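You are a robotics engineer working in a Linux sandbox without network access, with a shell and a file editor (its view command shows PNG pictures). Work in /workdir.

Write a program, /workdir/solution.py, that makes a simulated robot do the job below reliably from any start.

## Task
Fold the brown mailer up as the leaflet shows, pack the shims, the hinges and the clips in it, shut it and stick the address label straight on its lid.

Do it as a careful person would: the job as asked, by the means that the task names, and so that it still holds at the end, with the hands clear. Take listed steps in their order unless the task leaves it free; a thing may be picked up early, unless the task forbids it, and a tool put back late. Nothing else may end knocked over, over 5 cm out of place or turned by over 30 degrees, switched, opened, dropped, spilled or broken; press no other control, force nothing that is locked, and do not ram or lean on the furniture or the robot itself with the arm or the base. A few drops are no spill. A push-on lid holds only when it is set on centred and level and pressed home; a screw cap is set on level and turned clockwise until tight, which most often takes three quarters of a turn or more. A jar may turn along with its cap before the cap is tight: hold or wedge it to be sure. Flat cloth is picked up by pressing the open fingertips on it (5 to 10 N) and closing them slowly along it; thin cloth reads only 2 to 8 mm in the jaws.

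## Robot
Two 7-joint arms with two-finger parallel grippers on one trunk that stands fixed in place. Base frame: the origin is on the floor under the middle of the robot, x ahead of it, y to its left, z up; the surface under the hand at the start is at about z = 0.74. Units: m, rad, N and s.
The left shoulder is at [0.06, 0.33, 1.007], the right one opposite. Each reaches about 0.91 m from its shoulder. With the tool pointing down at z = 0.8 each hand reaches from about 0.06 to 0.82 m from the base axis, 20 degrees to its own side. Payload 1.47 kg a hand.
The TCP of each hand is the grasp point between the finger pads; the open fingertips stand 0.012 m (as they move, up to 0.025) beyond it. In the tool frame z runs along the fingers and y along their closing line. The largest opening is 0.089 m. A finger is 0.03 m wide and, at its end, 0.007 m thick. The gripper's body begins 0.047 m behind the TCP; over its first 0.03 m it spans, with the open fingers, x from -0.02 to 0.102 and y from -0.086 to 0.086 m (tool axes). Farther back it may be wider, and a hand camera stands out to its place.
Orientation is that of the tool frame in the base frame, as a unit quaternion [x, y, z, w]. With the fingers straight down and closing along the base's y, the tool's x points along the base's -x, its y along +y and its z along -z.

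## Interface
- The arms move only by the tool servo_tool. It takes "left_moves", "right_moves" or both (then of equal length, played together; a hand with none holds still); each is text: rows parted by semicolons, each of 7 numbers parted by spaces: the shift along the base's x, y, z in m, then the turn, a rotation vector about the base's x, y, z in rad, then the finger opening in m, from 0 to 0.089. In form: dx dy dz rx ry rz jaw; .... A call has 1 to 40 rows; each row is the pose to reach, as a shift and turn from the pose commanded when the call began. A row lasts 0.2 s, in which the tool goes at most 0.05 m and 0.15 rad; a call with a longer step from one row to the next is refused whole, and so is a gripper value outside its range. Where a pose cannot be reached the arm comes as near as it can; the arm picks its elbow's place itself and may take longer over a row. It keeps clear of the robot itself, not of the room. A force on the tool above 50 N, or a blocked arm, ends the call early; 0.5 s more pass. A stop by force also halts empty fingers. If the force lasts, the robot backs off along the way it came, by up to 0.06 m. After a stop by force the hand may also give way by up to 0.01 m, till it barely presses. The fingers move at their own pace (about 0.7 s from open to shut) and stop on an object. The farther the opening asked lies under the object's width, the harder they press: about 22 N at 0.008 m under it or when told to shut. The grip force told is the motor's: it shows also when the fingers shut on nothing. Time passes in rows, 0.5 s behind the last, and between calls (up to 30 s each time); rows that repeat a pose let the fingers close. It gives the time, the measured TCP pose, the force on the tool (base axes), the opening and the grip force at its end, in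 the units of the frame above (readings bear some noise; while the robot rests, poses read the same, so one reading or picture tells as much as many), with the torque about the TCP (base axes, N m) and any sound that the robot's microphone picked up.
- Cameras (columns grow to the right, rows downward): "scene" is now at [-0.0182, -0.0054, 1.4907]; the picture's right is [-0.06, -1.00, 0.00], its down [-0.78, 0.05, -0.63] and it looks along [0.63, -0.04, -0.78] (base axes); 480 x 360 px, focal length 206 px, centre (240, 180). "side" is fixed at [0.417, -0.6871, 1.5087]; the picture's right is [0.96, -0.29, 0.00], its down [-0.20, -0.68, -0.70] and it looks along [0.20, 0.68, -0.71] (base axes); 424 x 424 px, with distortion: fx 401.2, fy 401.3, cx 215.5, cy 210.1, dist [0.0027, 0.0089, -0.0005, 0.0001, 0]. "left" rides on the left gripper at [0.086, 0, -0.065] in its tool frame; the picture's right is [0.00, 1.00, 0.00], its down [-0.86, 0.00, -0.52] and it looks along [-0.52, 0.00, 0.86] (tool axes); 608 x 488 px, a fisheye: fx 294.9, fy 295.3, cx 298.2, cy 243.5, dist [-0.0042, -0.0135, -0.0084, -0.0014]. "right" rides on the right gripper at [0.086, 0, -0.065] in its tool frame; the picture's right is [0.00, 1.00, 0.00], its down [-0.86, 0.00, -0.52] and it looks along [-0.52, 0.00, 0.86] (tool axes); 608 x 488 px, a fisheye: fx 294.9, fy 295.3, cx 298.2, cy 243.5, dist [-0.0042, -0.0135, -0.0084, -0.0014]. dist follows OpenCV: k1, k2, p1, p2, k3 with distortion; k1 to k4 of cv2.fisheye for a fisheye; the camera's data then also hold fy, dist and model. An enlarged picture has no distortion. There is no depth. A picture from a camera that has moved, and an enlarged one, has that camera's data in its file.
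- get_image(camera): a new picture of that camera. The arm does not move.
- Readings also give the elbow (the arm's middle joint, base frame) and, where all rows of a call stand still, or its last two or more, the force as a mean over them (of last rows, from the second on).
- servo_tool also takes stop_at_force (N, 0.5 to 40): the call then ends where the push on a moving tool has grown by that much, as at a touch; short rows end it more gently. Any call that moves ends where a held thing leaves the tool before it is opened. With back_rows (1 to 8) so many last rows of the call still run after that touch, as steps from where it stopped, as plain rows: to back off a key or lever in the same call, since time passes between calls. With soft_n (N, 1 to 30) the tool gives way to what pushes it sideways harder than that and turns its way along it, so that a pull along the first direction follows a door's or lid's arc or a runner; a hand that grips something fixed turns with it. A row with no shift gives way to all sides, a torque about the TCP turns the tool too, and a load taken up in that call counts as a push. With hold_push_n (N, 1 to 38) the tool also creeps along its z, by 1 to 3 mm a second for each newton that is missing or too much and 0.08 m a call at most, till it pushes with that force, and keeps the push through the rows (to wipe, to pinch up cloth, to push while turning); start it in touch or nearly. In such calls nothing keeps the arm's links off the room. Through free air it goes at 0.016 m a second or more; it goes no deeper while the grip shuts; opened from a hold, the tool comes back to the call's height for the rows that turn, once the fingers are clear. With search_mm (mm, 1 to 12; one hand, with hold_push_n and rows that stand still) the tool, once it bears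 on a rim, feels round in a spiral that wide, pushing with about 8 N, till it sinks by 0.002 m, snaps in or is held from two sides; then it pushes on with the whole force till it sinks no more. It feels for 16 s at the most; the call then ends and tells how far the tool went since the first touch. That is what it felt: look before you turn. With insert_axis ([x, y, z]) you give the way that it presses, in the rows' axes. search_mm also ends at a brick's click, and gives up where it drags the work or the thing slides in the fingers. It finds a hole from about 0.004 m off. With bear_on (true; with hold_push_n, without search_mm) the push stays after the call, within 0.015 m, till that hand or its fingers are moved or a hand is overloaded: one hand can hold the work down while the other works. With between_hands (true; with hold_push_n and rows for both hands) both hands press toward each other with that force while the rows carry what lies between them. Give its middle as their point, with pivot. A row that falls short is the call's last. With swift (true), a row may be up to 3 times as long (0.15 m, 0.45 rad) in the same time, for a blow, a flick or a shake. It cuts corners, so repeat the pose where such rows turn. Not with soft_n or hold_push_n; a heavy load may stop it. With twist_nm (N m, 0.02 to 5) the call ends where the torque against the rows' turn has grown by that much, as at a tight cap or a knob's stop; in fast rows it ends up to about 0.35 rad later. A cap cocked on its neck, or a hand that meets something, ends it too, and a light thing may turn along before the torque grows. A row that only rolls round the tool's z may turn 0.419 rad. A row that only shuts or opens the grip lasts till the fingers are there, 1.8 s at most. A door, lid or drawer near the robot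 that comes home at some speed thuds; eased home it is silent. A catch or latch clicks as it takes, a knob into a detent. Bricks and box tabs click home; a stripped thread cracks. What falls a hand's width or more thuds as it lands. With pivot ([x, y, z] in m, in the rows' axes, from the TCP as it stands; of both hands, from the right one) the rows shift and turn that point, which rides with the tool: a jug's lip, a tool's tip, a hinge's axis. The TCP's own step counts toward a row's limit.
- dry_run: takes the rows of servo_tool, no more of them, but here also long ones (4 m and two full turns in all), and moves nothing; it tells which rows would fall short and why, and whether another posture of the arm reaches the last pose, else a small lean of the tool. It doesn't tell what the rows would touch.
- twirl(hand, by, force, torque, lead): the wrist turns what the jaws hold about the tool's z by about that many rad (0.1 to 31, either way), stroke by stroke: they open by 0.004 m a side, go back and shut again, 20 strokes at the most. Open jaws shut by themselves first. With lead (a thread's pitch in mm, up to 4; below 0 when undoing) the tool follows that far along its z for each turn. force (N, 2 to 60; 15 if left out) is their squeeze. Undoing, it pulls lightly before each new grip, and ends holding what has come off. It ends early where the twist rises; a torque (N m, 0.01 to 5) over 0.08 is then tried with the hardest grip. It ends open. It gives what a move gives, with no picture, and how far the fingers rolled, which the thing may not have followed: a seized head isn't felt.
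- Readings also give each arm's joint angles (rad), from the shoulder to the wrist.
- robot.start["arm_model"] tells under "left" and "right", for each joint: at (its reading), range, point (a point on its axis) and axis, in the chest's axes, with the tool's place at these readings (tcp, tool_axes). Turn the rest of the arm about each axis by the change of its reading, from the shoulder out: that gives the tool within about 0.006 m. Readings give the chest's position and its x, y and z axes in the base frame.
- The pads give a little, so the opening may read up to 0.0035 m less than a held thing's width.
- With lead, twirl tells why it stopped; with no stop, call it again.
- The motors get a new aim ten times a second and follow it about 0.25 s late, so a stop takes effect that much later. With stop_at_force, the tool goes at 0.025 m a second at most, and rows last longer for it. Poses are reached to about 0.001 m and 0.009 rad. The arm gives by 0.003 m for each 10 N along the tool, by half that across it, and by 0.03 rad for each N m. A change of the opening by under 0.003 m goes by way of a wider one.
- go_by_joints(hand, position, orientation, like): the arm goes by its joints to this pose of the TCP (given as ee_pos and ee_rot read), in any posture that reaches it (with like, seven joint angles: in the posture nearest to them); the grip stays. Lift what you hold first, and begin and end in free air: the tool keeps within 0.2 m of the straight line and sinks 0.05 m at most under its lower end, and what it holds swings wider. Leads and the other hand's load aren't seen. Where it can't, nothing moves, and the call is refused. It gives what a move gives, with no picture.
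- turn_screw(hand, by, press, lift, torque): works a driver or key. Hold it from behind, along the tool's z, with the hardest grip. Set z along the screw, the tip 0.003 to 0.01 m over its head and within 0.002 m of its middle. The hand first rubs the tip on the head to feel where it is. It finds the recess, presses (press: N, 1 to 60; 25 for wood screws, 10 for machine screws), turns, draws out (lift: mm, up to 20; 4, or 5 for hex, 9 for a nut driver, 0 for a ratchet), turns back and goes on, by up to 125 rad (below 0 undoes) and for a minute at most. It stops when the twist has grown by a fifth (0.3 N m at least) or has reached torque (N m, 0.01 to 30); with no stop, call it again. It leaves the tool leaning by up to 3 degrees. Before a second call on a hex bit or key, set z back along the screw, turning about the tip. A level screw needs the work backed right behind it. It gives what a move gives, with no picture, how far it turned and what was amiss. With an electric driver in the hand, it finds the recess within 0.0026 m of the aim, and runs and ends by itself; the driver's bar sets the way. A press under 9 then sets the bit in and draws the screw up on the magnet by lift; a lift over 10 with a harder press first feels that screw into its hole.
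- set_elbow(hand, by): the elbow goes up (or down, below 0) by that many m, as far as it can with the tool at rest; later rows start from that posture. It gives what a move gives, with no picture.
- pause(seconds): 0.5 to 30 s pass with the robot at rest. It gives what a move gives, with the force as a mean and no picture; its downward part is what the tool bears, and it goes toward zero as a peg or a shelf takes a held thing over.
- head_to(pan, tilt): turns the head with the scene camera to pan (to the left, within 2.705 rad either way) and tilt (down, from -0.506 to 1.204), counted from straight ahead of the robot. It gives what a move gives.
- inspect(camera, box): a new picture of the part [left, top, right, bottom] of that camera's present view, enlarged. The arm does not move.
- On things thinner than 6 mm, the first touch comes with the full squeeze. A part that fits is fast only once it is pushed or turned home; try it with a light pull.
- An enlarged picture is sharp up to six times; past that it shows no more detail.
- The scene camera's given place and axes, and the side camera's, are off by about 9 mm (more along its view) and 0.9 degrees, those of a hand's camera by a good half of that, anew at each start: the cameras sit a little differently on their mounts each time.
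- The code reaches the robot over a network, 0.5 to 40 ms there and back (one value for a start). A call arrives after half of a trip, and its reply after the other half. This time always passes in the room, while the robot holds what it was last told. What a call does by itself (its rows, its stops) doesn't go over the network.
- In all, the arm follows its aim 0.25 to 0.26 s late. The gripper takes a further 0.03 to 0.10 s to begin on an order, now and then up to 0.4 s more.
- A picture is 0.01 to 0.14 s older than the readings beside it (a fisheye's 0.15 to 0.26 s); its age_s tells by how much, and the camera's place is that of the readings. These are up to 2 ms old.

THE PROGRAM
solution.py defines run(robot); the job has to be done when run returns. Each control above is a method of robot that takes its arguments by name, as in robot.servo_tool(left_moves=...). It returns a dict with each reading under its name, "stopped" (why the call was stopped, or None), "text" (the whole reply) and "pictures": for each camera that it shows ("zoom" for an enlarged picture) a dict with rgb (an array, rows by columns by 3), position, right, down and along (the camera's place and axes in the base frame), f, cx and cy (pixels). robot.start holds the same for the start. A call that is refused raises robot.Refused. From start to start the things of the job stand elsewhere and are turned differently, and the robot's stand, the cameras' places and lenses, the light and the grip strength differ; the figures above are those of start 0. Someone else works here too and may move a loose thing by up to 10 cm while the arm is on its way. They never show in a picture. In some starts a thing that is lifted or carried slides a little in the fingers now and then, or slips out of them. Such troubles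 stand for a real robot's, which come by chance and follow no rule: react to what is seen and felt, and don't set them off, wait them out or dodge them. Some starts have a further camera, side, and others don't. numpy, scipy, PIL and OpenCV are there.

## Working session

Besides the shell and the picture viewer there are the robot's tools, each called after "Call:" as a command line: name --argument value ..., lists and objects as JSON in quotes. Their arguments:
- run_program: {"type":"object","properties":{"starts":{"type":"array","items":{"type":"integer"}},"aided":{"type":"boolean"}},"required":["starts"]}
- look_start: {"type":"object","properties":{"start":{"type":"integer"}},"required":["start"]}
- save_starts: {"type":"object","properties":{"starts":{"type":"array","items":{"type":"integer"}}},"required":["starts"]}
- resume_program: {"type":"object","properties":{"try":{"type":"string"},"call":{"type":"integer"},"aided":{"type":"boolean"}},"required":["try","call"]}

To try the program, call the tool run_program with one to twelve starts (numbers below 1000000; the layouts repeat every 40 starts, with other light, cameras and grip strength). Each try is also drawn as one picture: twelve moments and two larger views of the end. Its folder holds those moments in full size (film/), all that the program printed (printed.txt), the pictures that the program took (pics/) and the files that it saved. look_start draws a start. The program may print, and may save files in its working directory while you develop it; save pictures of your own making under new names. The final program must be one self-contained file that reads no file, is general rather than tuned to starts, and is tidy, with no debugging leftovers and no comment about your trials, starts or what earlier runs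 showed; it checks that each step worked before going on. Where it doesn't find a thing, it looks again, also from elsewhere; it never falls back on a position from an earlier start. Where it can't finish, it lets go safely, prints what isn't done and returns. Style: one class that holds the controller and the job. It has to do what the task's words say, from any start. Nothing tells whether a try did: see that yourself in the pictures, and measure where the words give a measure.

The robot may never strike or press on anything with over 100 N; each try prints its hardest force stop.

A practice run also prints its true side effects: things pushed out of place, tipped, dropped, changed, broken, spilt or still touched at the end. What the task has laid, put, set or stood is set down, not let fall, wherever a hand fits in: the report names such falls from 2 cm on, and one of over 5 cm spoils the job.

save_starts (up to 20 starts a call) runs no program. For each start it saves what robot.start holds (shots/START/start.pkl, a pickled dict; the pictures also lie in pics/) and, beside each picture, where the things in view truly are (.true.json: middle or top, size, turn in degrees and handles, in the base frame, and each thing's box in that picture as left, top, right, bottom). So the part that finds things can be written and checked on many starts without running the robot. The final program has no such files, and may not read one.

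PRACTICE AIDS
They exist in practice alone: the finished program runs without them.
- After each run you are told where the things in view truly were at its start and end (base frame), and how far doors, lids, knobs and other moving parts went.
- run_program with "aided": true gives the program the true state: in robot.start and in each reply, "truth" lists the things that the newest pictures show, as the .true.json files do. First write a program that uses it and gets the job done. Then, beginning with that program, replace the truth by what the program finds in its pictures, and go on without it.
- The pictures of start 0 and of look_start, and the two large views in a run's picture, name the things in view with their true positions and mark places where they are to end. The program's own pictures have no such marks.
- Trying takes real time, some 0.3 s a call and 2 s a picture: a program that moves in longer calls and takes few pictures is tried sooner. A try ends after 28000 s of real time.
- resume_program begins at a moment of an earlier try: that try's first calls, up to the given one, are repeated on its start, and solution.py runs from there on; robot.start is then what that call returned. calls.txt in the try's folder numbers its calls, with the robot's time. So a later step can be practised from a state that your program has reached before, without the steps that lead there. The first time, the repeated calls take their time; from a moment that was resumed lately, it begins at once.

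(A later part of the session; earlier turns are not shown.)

Call:
run_program --starts '[5,14,19,23,31,34]' --aided true

```text
start 5: the program ran to its end; ended at 41 s after 14 calls; force stops 1, the hardest at 50 N; side effects: parcel left inner is still touched; picture: runs/015_start5/film.png
truly, at the start (base frame, m): brown mailer middle [0.462, -0.04, 0.741], turned -90.0 degrees; shims middle [0.462, 0.384, 0.748], turned 4.0 degrees; brown mailer inside top [0.466, -0.04, 0.743], turned -90.0 degrees; hinges middle [0.659, 0.213, 0.748], turned -133.0 degrees; clips middle [0.629, 0.334, 0.748], turned -154.0 degrees; address label middle [0.569, -0.427, 0.815], turned -93.0 degrees; brown mailer left inner wall middle [0.461, 0.173, 0.741], turned to 0.0 degrees (shut 90.0, open 0.0); brown mailer left wall top middle [0.461, 0.134, 0.741], turned to 0.0 degrees (shut 90.0, open 0.0); brown mailer left outer wall middle [0.461, 0.095, 0.741], turned to -0.0 degrees (shut 90.0, open 0.0); brown mailer right front ear middle [0.373, -0.16, 0.741], turned to -0.0 degrees (shut 90.0, open 0.0); brown mailer left front ear middle [0.371, 0.079, 0.741], turned to -0.0 degrees (shut 90.0, open 0.0); brown mailer front wall middle [0.371, -0.04, 0.741], turned to 0.0 degrees (shut 90.0, open 0.0); brown mailer left back ear middle [0.552, 0.08, 0.741], turned to 0.0 degrees (shut 90.0, open 0.0); brown mailer right outer wall middle [0.463, -0.174, 0.741], turned to -0.0 degrees (shut 90.0, open 0.0); brown mailer right wall top middle [0.463, -0.214, 0.741], turned to 0.0 degrees (shut 90.0, open 0.0); brown mailer right inner wall middle [0.463, -0.253, 0.741], turned to 0.0 degrees (shut 90.0, open 0.0)
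truly, at the end (base frame, m): brown mailer middle [0.452, -0.04, 0.742], turned -83.0 degrees; shims middle [0.462, 0.384, 0.748], turned 4.0 degrees; brown mailer inside top [0.456, -0.039, 0.743], turned -83.0 degrees; hinges middle [0.659, 0.213, 0.748], turned -133.0 degrees; clips middle [0.629, 0.334, 0.748], turned -154.0 degrees; address label middle [0.569, -0.427, 0.815], turned -93.0 degrees; brown mailer left wall top middle [0.432, 0.133, 0.741], turned to -0.2 degrees (shut 90.0, open 0.0); brown mailer left inner wall middle [0.427, 0.171, 0.741], turned to 0.2 degrees (shut 90.0, open 0.0); brown mailer left outer wall middle [0.437, 0.094, 0.741], turned to -0.0 degrees (shut 90.0, open 0.0); brown mailer front wall middle [0.389, -0.047, 0.776], turned to 76.9 degrees (shut 90.0, open 0.0); brown mailer left front ear middle [0.373, 0.071, 0.775], turned to -5.1 degrees (shut 90.0, open 0.0); brown mailer left back ear middle [0.528, 0.09, 0.742], turned to 0.2 degrees (shut 90.0, open 0.0); brown mailer right front ear middle [0.402, -0.166, 0.775], turned to -5.1 degrees (shut 90.0, open 0.0); brown mailer left lid wing middle [0.619, 0.094, 0.742], turned to 0.2 degrees (shut 90.0, open 0.0); brown mailer back wall middle [0.543, -0.029, 0.741], turned to -0.0 degrees (shut 90.0, open 0.0); brown mailer right outer wall middle [0.468, -0.173, 0.742], turned to 0.1 degrees (shut 90.0, open 0.0)
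truly, parts that move: brown mailer left inner wall turns from 90 (shut) to 0 (open) degrees: 0 at the start, 0 to 0.9 on the way, 0.2 at the end; brown mailer left wall top turns from 90 (shut) to 0 (open) degrees: 0 at the start, -0.8 to 0 on the way, -0.2 at the end; brown mailer left outer wall turns from 90 (shut) to 0 (open) degrees: -0 at the start, -0 to 0.1 on the way, -0 at the end; brown mailer right front ear turns from 90 (shut) to 0 (open) degrees: -0 at the start, -17.5 to -0 on the way, -5.1 at the end; brown mailer left front ear turns from 90 (shut) to 0 (open) degrees: -0 at the start, -17.5 to -0 on the way, -5.1 at the end; brown mailer front wall turns from 90 (shut) to 0 (open) degrees: 0 at the start, 0 to 144.2 on the way, 76.9 at the end; brown mailer left back ear turns from 90 (shut) to 0 (open) degrees: 0 at the start, 0 to 0.2 on the way, 0.2 at the end; brown mailer right outer wall turns from 90 (shut) to 0 (open) degrees: -0 at the start, -0 to 0.1 on the way, 0.1 at the end
   qL [0.326, -0.363, -0.094, 2.307, -0.035, 1.197, 0.251] qR [0.305, -0.363, -0.077, 2.306, -0.028, 1.199, 0.246]
[-32.1   0.6   2.8]
80 19.7 [ 0.7 -2.6 -0.5] {'brown mailer': ([0.428, -0.043, 0.741], -88.0, 0), 'front': 79.6}
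   qL [0.62, 0.428, 0.129, 2.128, -0.105, 0.581, 0.831] qR [0.56, -0.194, 0.147, 2.824, -1.278, 0.309, 1.881]
rel 21.4 [-0.4  0.9  0. ] {'brown mailer': ([0.428, -0.043, 0.741], -88.0, 0), 'front': 38.7}
   qL [0.454, 0.192, -0.012, 2.522, 0.661, 0.389, 1.426] qR [0.583, -0.099, 0.251, 2.855, -1.555, 0.349, 2.297]
130 31.6 [ 0.2 -1.1  2.5] {'brown mailer': ([0.433, -0.043, 0.742], -88.0, 0), 'front': 126.8}
rel 33.5 [-0.3  0.  -0.1] {'brown mailer': ([0.433, -0.043, 0.742], -88.0, 0), 'front': 64.4}
STOP stopped in row 21 (right hand): the force on the tool passed []
172 38.4 [  8.9 -15.3  41.1] {'brown mailer': ([0.451, -0.04, 0.741], -84.0, 0), 'front': 144.2, 'L front ear': -17.5, 'R front ear': -17.5}
rel 40.7 [-0.7 -0.2  0.5] {'brown mailer': ([0.452, -0.04, 0.742], -83.0, 0), 'front': 76.9, 'L front ear': -5.1, 'R front ear': -5.1}
   qL [0.454, 0.192, -0.01, 2.524, 0.674, 0.372, 1.429] qR [0.634, 0.049, 0.218, 2.48, -0.012, 0.614, 0.834]

start 14: the program ran to its end; ended at 42 s after 15 calls; force stops 0; side effects: parcel left inner is still touched; picture: runs/015_start14/film.png
truly, at the start (base frame, m): brown mailer middle [0.478, -0.045, 0.741], turned -93.0 degrees; shims middle [0.501, 0.381, 0.748], turned -60.0 degrees; brown mailer inside top [0.482, -0.045, 0.743], turned -93.0 degrees; hinges middle [0.719, 0.188, 0.748], turned 131.0 degrees; clips middle [0.596, 0.261, 0.748], turned 164.0 degrees; address label middle [0.431, -0.406, 0.815], turned -88.0 degrees; brown mailer left inner wall middle [0.489, 0.167, 0.741], turned to 0.0 degrees (shut 90.0, open 0.0); brown mailer left wall top middle [0.487, 0.129, 0.741], turned to 0.0 degrees (shut 90.0, open 0.0); brown mailer left outer wall middle [0.485, 0.09, 0.741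], turned to -0.0 degrees (shut 90.0, open 0.0); brown mailer left front ear middle [0.394, 0.08, 0.741], turned to -0.0 degrees (shut 90.0, open 0.0); brown mailer right front ear middle [0.381, -0.159, 0.741], turned to -0.0 degrees (shut 90.0, open 0.0); brown mailer left back ear middle [0.574, 0.07, 0.741], turned to 0.0 degrees (shut 90.0, open 0.0); brown mailer front wall middle [0.387, -0.04, 0.741], turned to -0.0 degrees (shut 90.0, open 0.0); brown mailer right outer wall middle [0.47, -0.179, 0.741], turned to -0.0 degrees (shut 90.0, open 0.0); brown mailer right wall top middle [0.468, -0.218, 0.741], turned to 0.0 degrees (shut 90.0, open 0.0); brown mailer right inner wall middle [0.466, -0.257, 0.741], turned to 0.0 degrees (shut 90.0, open 0.0)
truly, at the end (base frame, m): brown mailer middle [0.465, -0.043, 0.742], turned -85.0 degrees; shims middle [0.501, 0.381, 0.748], turned -60.0 degrees; brown mailer inside top [0.469, -0.043, 0.743], turned -85.0 degrees; hinges middle [0.719, 0.188, 0.748], turned 131.0 degrees; clips middle [0.596, 0.261, 0.748], turned 164.0 degrees; address label middle [0.431, -0.406, 0.815], turned -88.0 degrees; brown mailer left wall top middle [0.45, 0.13, 0.741], turned to -0.5 degrees (shut 90.0, open 0.0); brown mailer left inner wall middle [0.446, 0.168, 0.741], turned to 0.6 degrees (shut 90.0, open 0.0); brown mailer left outer wall middle [0.453, 0.091, 0.742], turned to -0.1 degrees (shut 90.0, open 0.0); brown mailer front wall middle [0.401, -0.049, 0.776], turned to 75.8 degrees (shut 90.0, open 0.0); brown mailer left front ear middle [0.389, 0.07, 0.775], turned to -5.7 degrees (shut 90.0, open 0.0); brown mailer left back ear middle [0.545, 0.084, 0.742], turned to 0.3 degrees (shut 90.0, open 0.0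); brown mailer right front ear middle [0.41, -0.168, 0.774], turned to -5.7 degrees (shut 90.0, open 0.0); brown mailer left lid wing middle [0.636, 0.086, 0.742], turned to 0.1 degrees (shut 90.0, open 0.0); brown mailer back wall middle [0.557, -0.035, 0.742], turned to -0.0 degrees (shut 90.0, open 0.0); brown mailer right outer wall middle [0.478, -0.177, 0.742], turned to 0.1 degrees (shut 90.0, open 0.0)
truly, parts that move: brown mailer left inner wall turns from 90 (shut) to 0 (open) degrees: 0 at the start, 0 to 1.1 on the way, 0.6 at the end; brown mailer left wall top turns from 90 (shut) to 0 (open) degrees: 0 at the start, -1 to 0 on the way, -0.5 at the end; brown mailer left outer wall turns from 90 (shut) to 0 (open) degrees: -0 at the start, -0.1 to -0 on the way, -0.1 at the end; brown mailer left front ear turns from 90 (shut) to 0 (open) degrees: -0 at the start, -16.6 to -0 on the way, -5.7 at the end; brown mailer right front ear turns from 90 (shut) to 0 (open) degrees: -0 at the start, -16.6 to -0 on the way, -5.7 at the end; brown mailer left back ear turns from 90 (shut) to 0 (open) degrees: 0 at the start, 0 to 0.3 on the way, 0.3 at the end; brown mailer front wall turns from 90 (shut) to 0 (open) degrees: -0 at the start, -0 to 145.8 on the way, 75.8 at the end; brown mailer right outer wall turns from 90 (shut) to 0 (open) degrees: -0 at the start, -0 to 0.1 on the way, 0.1 at the end
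   qL [0.332, -0.365, -0.098, 2.307, -0.037, 1.194, 0.25] qR [0.346, -0.363, -0.112, 2.306, -0.04, 1.199, 0.257]
(held thing)
[-31.6   2.4   3.2]
80 21.1 [-1.2 -3.5  0.5] {'brown mailer': ([0.44, -0.046, 0.741], -90.0, 0), 'front': 74.7}
   qL [0.616, 0.461, 0.119, 2.07, -0.093, 0.609, 0.749] qR [0.611, -0.173, 0.12, 2.798, -1.232, 0.354, 1.906]
rel 22.8 [-0.4 -0.7 -0.4] {'brown mailer': ([0.44, -0.046, 0.741], -90.0, 0), 'front': 35.8}
   qL [0.438, 0.243, -0.024, 2.442, 0.62, 0.436, 1.391] qR [0.635, -0.075, 0.216, 2.831, -1.478, 0.386, 2.288]
130 32.8 [-0.8 -1.7  2. ] {'brown mailer': ([0.452, -0.046, 0.742], -88.0, 0), 'front': 119.5}
rel 34.7 [-1.1 -0.7  0.9] {'brown mailer': ([0.452, -0.046, 0.742], -88.0, 0), 'front': 60.6}
172 39.4 [ 6.3 -9.9 35.9] {'brown mailer': ([0.465, -0.043, 0.741], -85.0, 0), 'front': 145.8, 'L front ear': -16.6, 'R front ear': -16.6}
rel 41.7 [ 0.2 -0.6 -0.4] {'brown mailer': ([0.465, -0.043, 0.742], -85.0, 0), 'front': 75.8, 'L front ear': -5.7, 'R front ear': -5.7}
   qL [0.436, 0.244, -0.017, 2.449, 0.641, 0.407, 1.375] qR [0.614, 0.065, 0.216, 2.447, -0.028, 0.632, 0.857]

start 19: the program ran to its end; ended at 41 s after 15 calls; force stops 0; side effects: parcel left inner is still touched; picture: runs/015_start19/film.png
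truly, at the start (base frame, m): brown mailer middle [0.471, -0.008, 0.741], turned -90.0 degrees; shims middle [0.579, 0.34, 0.748], turned 70.0 degrees; brown mailer inside top [0.475, -0.008, 0.743], turned -90.0 degrees; hinges middle [0.742, 0.163, 0.748], turned 141.0 degrees; clips middle [0.712, 0.313, 0.748], turned 168.0 degrees; address label middle [0.628, -0.415, 0.815], turned -99.0 degrees; brown mailer right outer wall middle [0.47, -0.143, 0.741], turned to -0.0 degrees (shut 90.0, open 0.0); brown mailer right front ear middle [0.38, -0.127, 0.741], turned to -0.0 degrees (shut 90.0, open 0.0); brown mailer right wall top middle [0.47, -0.182, 0.741], turned to 0.0 degrees (shut 90.0, open 0.0); brown mailer right back ear middle [0.56, -0.129, 0.741], turned to 0.0 degrees (shut 90.0, open 0.0); brown mailer right inner wall middle [0.469, -0.221, 0.741], turned to 0.0 degrees (shut 90.0, open 0.0); brown mailer front wall middle [0.38, -0.007, 0.741], turned to -0.0 degrees (shut 90.0, open 0.0); brown mailer back wall middle [0.563, -0.009, 0.741], turned to -0.0 degrees (shut 90.0, open 0.0); brown mailer left inner wall middle [0.473, 0.204, 0.741], turned to 0.0 degrees (shut 90.0, open 0.0); brown mailer left wall top middle [0.473, 0.166, 0.741], turned to 0.0 degrees (shut 90.0, open 0.0); brown mailer right lid wing middle [0.651, -0.123, 0.741], turned to 0.0 degrees (shut 90.0, open 0.0)
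truly, at the end (base frame, m): brown mailer middle [0.461, -0.008, 0.742], turned -84.0 degrees; shims middle [0.579, 0.34, 0.748], turned 70.0 degrees; brown mailer inside top [0.465, -0.007, 0.743], turned -84.0 degrees; hinges middle [0.742, 0.163, 0.748], turned 141.0 degrees; clips middle [0.712, 0.313, 0.748], turned 168.0 degrees; address label middle [0.628, -0.415, 0.815], turned -99.0 degrees; brown mailer left wall top middle [0.442, 0.165, 0.741], turned to -0.5 degrees (shut 90.0, open 0.0); brown mailer left inner wall middle [0.438, 0.204, 0.741], turned to 0.6 degrees (shut 90.0, open 0.0); brown mailer left outer wall middle [0.447, 0.126, 0.741], turned to -0.0 degrees (shut 90.0, open 0.0); brown mailer front wall middle [0.398, -0.015, 0.776], turned to 76.8 degrees (shut 90.0, open 0.0); brown mailer left front ear middle [0.382, 0.104, 0.774], turned to -7.4 degrees (shut 90.0, open 0.0); brown mailer left back ear middle [0.538, 0.121, 0.742], turned to 0.2 degrees (shut 90.0, open 0.0); brown mailer right front ear middle [0.408, -0.134, 0.774], turned to -7.4 degrees (shut 90.0, open 0.0); brown mailer left lid wing middle [0.629, 0.125, 0.742], turned to 0.5 degrees (shut 90.0, open 0.0); brown mailer back wall middle [0.552, 0.002, 0.742], turned to -0.0 degrees (shut 90.0, open 0.0); brown mailer right outer wall middle [0.476, -0.141, 0.742], turned to 0.1 degrees (shut 90.0, open 0.0)
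truly, parts that move: brown mailer right outer wall turns from 90 (shut) to 0 (open) degrees: -0 at the start, -0 to 0.1 on the way, 0.1 at the end; brown mailer right front ear turns from 90 (shut) to 0 (open) degrees: -0 at the start, -19.6 to -0 on the way, -7.4 at the end; brown mailer right wall top turns from 90 (shut) to 0 (open) degrees: 0 at the start, 0 to 0 on the way, -0 at the end; brown mailer right back ear turns from 90 (shut) to 0 (open) degrees: 0 at the start, 0 to 0.2 on the way, 0.2 at the end; brown mailer right inner wall turns from 90 (shut) to 0 (open) degrees: 0 at the start, 0 to 0 on the way, 0 at the end; brown mailer front wall turns from 90 (shut) to 0 (open) degrees: -0 at the start, -0 to 147.3 on the way, 76.8 at the end; brown mailer back wall turns from 90 (shut) to 0 (open) degrees: -0 at the start, -0 to -0 on the way, -0 at the end; brown mailer left inner wall turns from 90 (shut) to 0 (open) degrees: 0 at the start, 0 to 0.9 on the way, 0.6 at the end
   qL [0.318, -0.365, -0.087, 2.307, -0.035, 1.196, 0.246] qR [0.286, -0.361, -0.058, 2.306, -0.023, 1.197, 0.244]
(held thing)
[-32.1  -4.6   3.2]
80 20.1 [-0.5 -3.  -0.4] {'brown mailer': ([0.44, -0.011, 0.741], -88.0, 0), 'front': 77.4}
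   qL [0.572, 0.389, 0.117, 2.19, -0.091, 0.56, 0.756] qR [0.361, -0.106, 0.41, 2.726, -1.213, 0.326, 1.89]
rel 21.9 [0.5 0.3 0. ] {'brown mailer': ([0.44, -0.011, 0.741], -88.0, 0), 'front': 37.6}
   qL [0.394, 0.192, -0.045, 2.517, 0.644, 0.419, 1.351] qR [0.396, 0.0, 0.492, 2.751, -1.492, 0.391, 2.281]
130 32.1 [-0.3 -1.3  2.8] {'brown mailer': ([0.448, -0.011, 0.742], -87.0, 0), 'front': 124.3}
rel 34.1 [-0.  -0.1  0.7] {'brown mailer': ([0.448, -0.011, 0.742], -87.0, 0), 'front': 63.3}
172 38.8 [  8.5 -10.6  39.5] {'brown mailer': ([0.461, -0.008, 0.741], -84.0, 0), 'front': 147.2, 'L front ear': -19.4, 'R front ear': -19.4}
rel 41.1 [-0.3 -0.6 -0.6] {'brown mailer': ([0.461, -0.008, 0.742], -84.0, 0), 'front': 76.8, 'L front ear': -7.4, 'R front ear': -7.4}
   qL [0.394, 0.195, -0.042, 2.519, 0.658, 0.398, 1.346] qR [0.234, 0.162, 0.639, 2.36, -0.157, 0.654, 0.956]

start 23: the program ran to its end; ended at 40 s after 15 calls; force stops 0; side effects: parcel left inner is still touched; picture: runs/015_start23/film.png
truly, at the start (base frame, m): brown mailer middle [0.429, 0.035, 0.741], turned -90.0 degrees; shims middle [0.511, 0.351, 0.748], turned 167.0 degrees; brown mailer inside top [0.433, 0.035, 0.743], turned -90.0 degrees; hinges middle [0.698, 0.302, 0.748], turned -134.0 degrees; clips middle [0.517, 0.516, 0.748], turned 129.0 degrees; address label middle [0.499, -0.362, 0.815], turned -84.0 degrees; brown mailer right outer wall middle [0.428, -0.099, 0.741], turned to -0.0 degrees (shut 90.0, open 0.0); brown mailer right back ear middle [0.518, -0.085, 0.741], turned to 0.0 degrees (shut 90.0, open 0.0); brown mailer right wall top middle [0.428, -0.138, 0.741], turned to 0.0 degrees (shut 90.0, open 0.0); brown mailer right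 inner wall middle [0.428, -0.177, 0.741], turned to 0.0 degrees (shut 90.0, open 0.0); brown mailer right front ear middle [0.338, -0.084, 0.741], turned to -0.0 degrees (shut 90.0, open 0.0); brown mailer back wall middle [0.521, 0.035, 0.741], turned to -0.0 degrees (shut 90.0, open 0.0); brown mailer right lid wing middle [0.609, -0.08, 0.741], turned to 0.0 degrees (shut 90.0, open 0.0); brown mailer front wall middle [0.338, 0.036, 0.741], turned to -0.0 degrees (shut 90.0, open 0.0); brown mailer lid middle [0.611, 0.034, 0.741], turned to -0.0 degrees (shut 90.0, open 0.0); brown mailer left inner wall middle [0.431, 0.248, 0.741], turned to 0.0 degrees (shut 90.0, open 0.0)
truly, at the end (base frame, m): brown mailer middle [0.425, 0.038, 0.742], turned -82.0 degrees; shims middle [0.511, 0.351, 0.748], turned 167.0 degrees; brown mailer inside top [0.429, 0.039, 0.743], turned -82.0 degrees; hinges middle [0.698, 0.302, 0.748], turned -134.0 degrees; clips middle [0.517, 0.516, 0.748], turned 129.0 degrees; address label middle [0.499, -0.362, 0.815], turned -84.0 degrees; brown mailer left wall top middle [0.402, 0.211, 0.741], turned to -0.5 degrees (shut 90.0, open 0.0); brown mailer left inner wall middle [0.397, 0.249, 0.741], turned to 0.6 degrees (shut 90.0, open 0.0); brown mailer left outer wall middle [0.407, 0.172, 0.741], turned to -0.0 degrees (shut 90.0, open 0.0); brown mailer front wall middle [0.361, 0.03, 0.776], turned to 75.7 degrees (shut 90.0, open 0.0); brown mailer left front ear middle [0.344, 0.148, 0.774], turned to -5.1 degrees (shut 90.0, open 0.0); brown mailer left back ear middle [0.498, 0.169, 0.742], turned to 0.4 degrees (shut 90.0, open 0.0); brown mailer right front ear middle [0.376, -0.089, 0.774], turned to -5.1 degrees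 (shut 90.0, open 0.0); brown mailer left lid wing middle [0.589, 0.175, 0.742], turned to 0.2 degrees (shut 90.0, open 0.0); brown mailer back wall middle [0.516, 0.051, 0.742], turned to -0.0 degrees (shut 90.0, open 0.0); brown mailer right outer wall middle [0.443, -0.095, 0.742], turned to 0.0 degrees (shut 90.0, open 0.0)
truly, parts that move: brown mailer right outer wall turns from 90 (shut) to 0 (open) degrees: -0 at the start, -0 to 0.1 on the way, 0 at the end; brown mailer right back ear turns from 90 (shut) to 0 (open) degrees: 0 at the start, 0 to 0.3 on the way, 0.3 at the end; brown mailer right wall top turns from 90 (shut) to 0 (open) degrees: 0 at the start, 0 to 0 on the way, 0 at the end; brown mailer right inner wall turns from 90 (shut) to 0 (open) degrees: 0 at the start, 0 to 0 on the way, 0 at the end; brown mailer right front ear turns from 90 (shut) to 0 (open) degrees: -0 at the start, -15.7 to 0.3 on the way, -5.1 at the end; brown mailer back wall turns from 90 (shut) to 0 (open) degrees: -0 at the start, -0.1 to -0 on the way, -0 at the end; brown mailer right lid wing turns from 90 (shut) to 0 (open) degrees: 0 at the start, 0 to 0 on the way, 0 at the end; brown mailer front wall turns from 90 (shut) to 0 (open) degrees: -0 at the start, -0 to 145.7 on the way, 75.7 at the end
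   qL [0.311, -0.361, -0.08, 2.306, -0.033, 1.197, 0.246] qR [0.305, -0.365, -0.077, 2.307, -0.028, 1.196, 0.246]
(held thing)
[-32.8  -5.3   3.2]
80 19.2 [ 0.7 -2.9 -0.3] {'brown mailer': ([0.398, 0.032, 0.741], -88.0, 0), 'front': 74.9}
   qL [0.536, 0.243, 0.134, 2.419, -0.091, 0.48, 0.744] qR [-0.314, -0.405, 1.414, 2.768, -0.286, 0.201, 1.382]
rel 20.9 [ 0.2 -0.3 -0.6] {'brown mailer': ([0.398, 0.032, 0.741], -88.0, 0), 'front': 35.9}
   qL [0.36, 0.072, -0.089, 2.679, 0.682, 0.408, 1.237] qR [-0.408, -0.476, 1.691, 2.824, -0.237, 0.108, 1.539]
130 31.0 [-1.2 -2.3  2.2] {'brown mailer': ([0.411, 0.034, 0.742], -86.0, 0), 'front': 117.5}
rel 32.9 [-0.2 -0.3 -0.1] {'brown mailer': ([0.411, 0.034, 0.742], -86.0, 0), 'front': 59.6}
172 37.7 [  8.4 -10.3  36.5] {'brown mailer': ([0.425, 0.038, 0.741], -82.0, 0), 'front': 145.7, 'L front ear': -15.6, 'R front ear': -15.6}
rel 40.2 [ 0.7 -0.4  0.3] {'brown mailer': ([0.425, 0.038, 0.742], -82.0, 0), 'front': 75.7, 'L front ear': -5.1, 'R front ear': -5.1}
   qL [0.36, 0.077, -0.086, 2.679, 0.71, 0.386, 1.218] qR [-1.335, -0.241, 2.349, 2.311, 0.283, 0.682, 0.771]

start 31: the program ran to its end; ended at 40 s after 14 calls; force stops 0; side effects: parcel left inner is still touched; picture: runs/015_start31/film.png
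truly, at the start (base frame, m): brown mailer middle [0.504, 0.055, 0.741], turned -89.0 degrees; shims middle [0.717, 0.381, 0.748], turned 3.0 degrees; brown mailer inside top [0.508, 0.055, 0.743], turned -89.0 degrees; hinges middle [0.722, 0.263, 0.748], turned -23.0 degrees; clips middle [0.521, 0.446, 0.748], turned -92.0 degrees; address label middle [0.675, -0.265, 0.815], turned -98.0 degrees; brown mailer right front ear middle [0.415, -0.066, 0.741], turned to -0.0 degrees (shut 90.0, open 0.0); brown mailer right outer wall middle [0.506, -0.079, 0.741], turned to -0.0 degrees (shut 90.0, open 0.0); brown mailer right wall top middle [0.506, -0.119, 0.741], turned to 0.0 degrees (shut 90.0, open 0.0); brown mailer right inner wall middle [0.507, -0.157, 0.741], turned to 0.0 degrees (shut 90.0, open 0.0); brown mailer right back ear middle [0.596, -0.063, 0.741], turned to 0.0 degrees (shut 90.0, open 0.0); brown mailer front wall middle [0.413, 0.054, 0.741], turned to -0.0 degrees (shut 90.0, open 0.0); brown mailer left front ear middle [0.412, 0.174, 0.741], turned to -0.0 degrees (shut 90.0, open 0.0); brown mailer back wall middle [0.596, 0.056, 0.741], turned to -0.0 degrees (shut 90.0, open 0.0); brown mailer left inner wall middle [0.501, 0.268, 0.741], turned to 0.0 degrees (shut 90.0, open 0.0); brown mailer left wall top middle [0.502, 0.229, 0.741], turned to 0.0 degrees (shut 90.0, open 0.0)
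truly, at the end (base frame, m): brown mailer middle [0.489, 0.056, 0.742], turned -84.0 degrees; shims middle [0.717, 0.381, 0.748], turned 3.0 degrees; brown mailer inside top [0.493, 0.056, 0.743], turned -84.0 degrees; hinges middle [0.722, 0.263, 0.748], turned -23.0 degrees; clips middle [0.521, 0.446, 0.748], turned -92.0 degrees; address label middle [0.675, -0.265, 0.815], turned -98.0 degrees; brown mailer left wall top middle [0.47, 0.229, 0.741], turned to -0.5 degrees (shut 90.0, open 0.0); brown mailer left inner wall middle [0.466, 0.267, 0.741], turned to 0.6 degrees (shut 90.0, open 0.0); brown mailer left outer wall middle [0.475, 0.19, 0.741], turned to -0.0 degrees (shut 90.0, open 0.0); brown mailer front wall middle [0.426, 0.049, 0.776], turned to 76.6 degrees (shut 90.0, open 0.0); brown mailer left front ear middle [0.41, 0.168, 0.774], turned to -7.0 degrees (shut 90.0, open 0.0); brown mailer left back ear middle [0.566, 0.185, 0.742], turned to 0.3 degrees (shut 90.0, open 0.0); brown mailer right front ear middle [0.436, -0.07, 0.774], turned to -7.0 degrees (shut 90.0, open 0.0); brown mailer left lid wing middle [0.657, 0.188, 0.742], turned to 0.3 degrees (shut 90.0, open 0.0); brown mailer back wall middle [0.58, 0.066, 0.742], turned to -0.0 degrees (shut 90.0, open 0.0); brown mailer right outer wall middle [0.504, -0.078, 0.742], turned to 0.0 degrees (shut 90.0, open 0.0)
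truly, parts that move: brown mailer right front ear turns from 90 (shut) to 0 (open) degrees: -0 at the start, -18.6 to -0 on the way, -7 at the end; brown mailer right outer wall turns from 90 (shut) to 0 (open) degrees: -0 at the start, -0 to 0.1 on the way, 0 at the end; brown mailer right wall top turns from 90 (shut) to 0 (open) degrees: 0 at the start, 0 to 0 on the way, -0 at the end; brown mailer right inner wall turns from 90 (shut) to 0 (open) degrees: 0 at the start, 0 to 0 on the way, 0 at the end; brown mailer right back ear turns from 90 (shut) to 0 (open) degrees: 0 at the start, 0 to 0.1 on the way, 0.1 at the end; brown mailer front wall turns from 90 (shut) to 0 (open) degrees: -0 at the start, -0 to 146.9 on the way, 76.6 at the end; brown mailer left front ear turns from 90 (shut) to 0 (open) degrees: -0 at the start, -18.6 to -0 on the way, -7 at the end; brown mailer back wall turns from 90 (shut) to 0 (open) degrees: -0 at the start, -0.1 to -0 on the way, -0 at the end
   qL [0.312, -0.361, -0.082, 2.304, -0.033, 1.197, 0.248] qR [0.304, -0.365, -0.075, 2.309, -0.028, 1.196, 0.243]
[-30.7  -1.1   2.9]
80 19.1 [-0.6 -2.7 -1.9] {'brown mailer': ([0.471, 0.052, 0.741], -88.0, 0), 'front': 78.8}
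   qL [0.489, 0.365, 0.058, 2.225, -0.051, 0.541, 0.597] qR [-0.326, 0.276, 1.204, 2.466, -1.349, 0.632, 1.953]
rel 20.9 [-0.4 -0.1 -0.6] {'brown mailer': ([0.471, 0.052, 0.741], -88.0, 0), 'front': 38.4}
   qL [0.286, 0.229, -0.12, 2.45, 0.627, 0.496, 1.215] qR [-0.154, 0.363, 1.115, 2.527, -1.527, 0.707, 2.211]
130 31.1 [-0.3 -1.3  2.4] {'brown mailer': ([0.48, 0.053, 0.742], -86.0, 0), 'front': 123.4}
rel 33.1 [-0.4  0.3 -1.3] {'brown mailer': ([0.48, 0.053, 0.742], -86.0, 0), 'front': 62.8}
172 37.8 [ 9.9 -9.7 37.6] {'brown mailer': ([0.489, 0.056, 0.741], -84.0, 0), 'front': 146.8, 'L front ear': -18.4, 'R front ear': -18.4}
rel 40.2 [-1.1  0.3 -0.6] {'brown mailer': ([0.489, 0.056, 0.742], -84.0, 0), 'front': 76.6, 'L front ear': -7.0, 'R front ear': -7.0}
   qL [0.284, 0.232, -0.117, 2.452, 0.641, 0.482, 1.21] qR [-0.173, 0.77, 1.223, 2.03, -0.881, 1.016, 1.463]

start 34: the program ran to its end; ended at 41 s after 15 calls; force stops 0; side effects: parcel left inner is still touched; picture: runs/015_start34/film.png
truly, at the start (base frame, m): brown mailer middle [0.472, 0.008, 0.741], turned -87.0 degrees; shims middle [0.44, 0.359, 0.748], turned -11.0 degrees; brown mailer inside top [0.476, 0.009, 0.743], turned -87.0 degrees; hinges middle [0.766, 0.353, 0.748], turned 0.0 degrees; clips middle [0.625, 0.336, 0.748], turned -27.0 degrees; address label middle [0.536, -0.357, 0.815], turned -79.0 degrees; brown mailer left inner wall middle [0.462, 0.221, 0.741], turned to 0.0 degrees (shut 90.0, open 0.0); brown mailer left wall top middle [0.463, 0.182, 0.741], turned to 0.0 degrees (shut 90.0, open 0.0); brown mailer left outer wall middle [0.465, 0.143, 0.741], turned to -0.0 degrees (shut 90.0, open 0.0); brown mailer right outer wall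 middle [0.479, -0.126, 0.741], turned to -0.0 degrees (shut 90.0, open 0.0); brown mailer right wall top middle [0.481, -0.165, 0.741], turned to 0.0 degrees (shut 90.0, open 0.0); brown mailer right front ear middle [0.388, -0.116, 0.741], turned to -0.0 degrees (shut 90.0, open 0.0); brown mailer right inner wall middle [0.483, -0.204, 0.741], turned to 0.0 degrees (shut 90.0, open 0.0); brown mailer left back ear middle [0.556, 0.132, 0.741], turned to 0.0 degrees (shut 90.0, open 0.0); brown mailer left front ear middle [0.376, 0.123, 0.741], turned to -0.0 degrees (shut 90.0, open 0.0); brown mailer right back ear middle [0.568, -0.107, 0.741], turned to 0.0 degrees (shut 90.0, open 0.0)
truly, at the end (base frame, m): brown mailer middle [0.451, 0.005, 0.742], turned -81.0 degrees; shims middle [0.44, 0.359, 0.748], turned -11.0 degrees; brown mailer inside top [0.455, 0.006, 0.743], turned -81.0 degrees; hinges middle [0.766, 0.353, 0.748], turned 0.0 degrees; clips middle [0.625, 0.336, 0.748], turned -27.0 degrees; address label middle [0.536, -0.357, 0.815], turned -79.0 degrees; brown mailer left wall top middle [0.425, 0.177, 0.741], turned to -0.5 degrees (shut 90.0, open 0.0); brown mailer left inner wall middle [0.419, 0.215, 0.741], turned to 0.6 degrees (shut 90.0, open 0.0); brown mailer left outer wall middle [0.431, 0.138, 0.741], turned to -0.0 degrees (shut 90.0, open 0.0); brown mailer front wall middle [0.389, -0.004, 0.776], turned to 76.9 degrees (shut 90.0, open 0.0); brown mailer left front ear middle [0.367, 0.113, 0.774], turned to -8.3 degrees (shut 90.0, open 0.0); brown mailer left back ear middle [0.522, 0.138, 0.742], turned to 0.2 degrees (shut 90.0, open 0.0); brown mailer right front ear middle [0.404, -0.123, 0.774], turned to -8.3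 degrees (shut 90.0, open 0.0); brown mailer left lid wing middle [0.613, 0.146, 0.742], turned to 0.4 degrees (shut 90.0, open 0.0); brown mailer back wall middle [0.542, 0.02, 0.742], turned to -0.0 degrees (shut 90.0, open 0.0); brown mailer right outer wall middle [0.472, -0.128, 0.742], turned to 0.1 degrees (shut 90.0, open 0.0)
truly, parts that move: brown mailer left inner wall turns from 90 (shut) to 0 (open) degrees: 0 at the start, 0 to 1.5 on the way, 0.6 at the end; brown mailer left wall top turns from 90 (shut) to 0 (open) degrees: 0 at the start, -1.4 to 0 on the way, -0.5 at the end; brown mailer left outer wall turns from 90 (shut) to 0 (open) degrees: -0 at the start, -0 to 0.1 on the way, -0 at the end; brown mailer right outer wall turns from 90 (shut) to 0 (open) degrees: -0 at the start, -0 to 0.1 on the way, 0.1 at the end; brown mailer right wall top turns from 90 (shut) to 0 (open) degrees: 0 at the start, 0 to 0 on the way, 0 at the end; brown mailer right front ear turns from 90 (shut) to 0 (open) degrees: -0 at the start, -20.4 to -0 on the way, -8.3 at the end; brown mailer right inner wall turns from 90 (shut) to 0 (open) degrees: 0 at the start, 0 to 0 on the way, 0 at the end; brown mailer left back ear turns from 90 (shut) to 0 (open) degrees: 0 at the start, 0 to 0.2 on the way, 0.2 at the end
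   qL [0.321, -0.365, -0.089, 2.307, -0.037, 1.196, 0.25] qR [0.311, -0.365, -0.082, 2.309, -0.031, 1.196, 0.248]
(held thing)
[-32.6   0.2   3.3]
80 20.3 [-1.2 -3.  -0.2] {'brown mailer': ([0.437, 0.002, 0.741], -84.0, 0), 'front': 76.4}
   qL [0.567, 0.367, 0.101, 2.224, -0.082, 0.55, 0.791] qR [0.36, -0.093, 0.396, 2.716, -1.253, 0.286, 1.845]
rel 22.0 [-0.3 -0.4 -0.6] {'brown mailer': ([0.437, 0.002, 0.741], -84.0, 0), 'front': 36.9}
   qL [0.41, 0.145, -0.063, 2.587, 0.695, 0.391, 1.363] qR [0.391, -0.003, 0.475, 2.751, -1.557, 0.351, 2.258]
130 32.4 [ 1.  -1.2  3. ] {'brown mailer': ([0.444, 0.003, 0.742], -83.0, 0), 'front': 124.2}
rel 34.3 [ 1.4 -0.7  0. ] {'brown mailer': ([0.444, 0.003, 0.742], -83.0, 0), 'front': 63.1}
172 39.1 [  8.6 -14.4  39.2] {'brown mailer': ([0.451, 0.005, 0.741], -81.0, 0), 'front': 147.7, 'L front ear': -20.4, 'R front ear': -20.4}
rel 41.4 [-0.2 -0.7 -1.1] {'brown mailer': ([0.451, 0.005, 0.742], -81.0, 0), 'front': 76.9, 'L front ear': -8.3, 'R front ear': -8.3}
   qL [0.41, 0.148, -0.061, 2.587, 0.709, 0.375, 1.361] qR [0.255, 0.166, 0.639, 2.349, -0.162, 0.665, 0.908]
```

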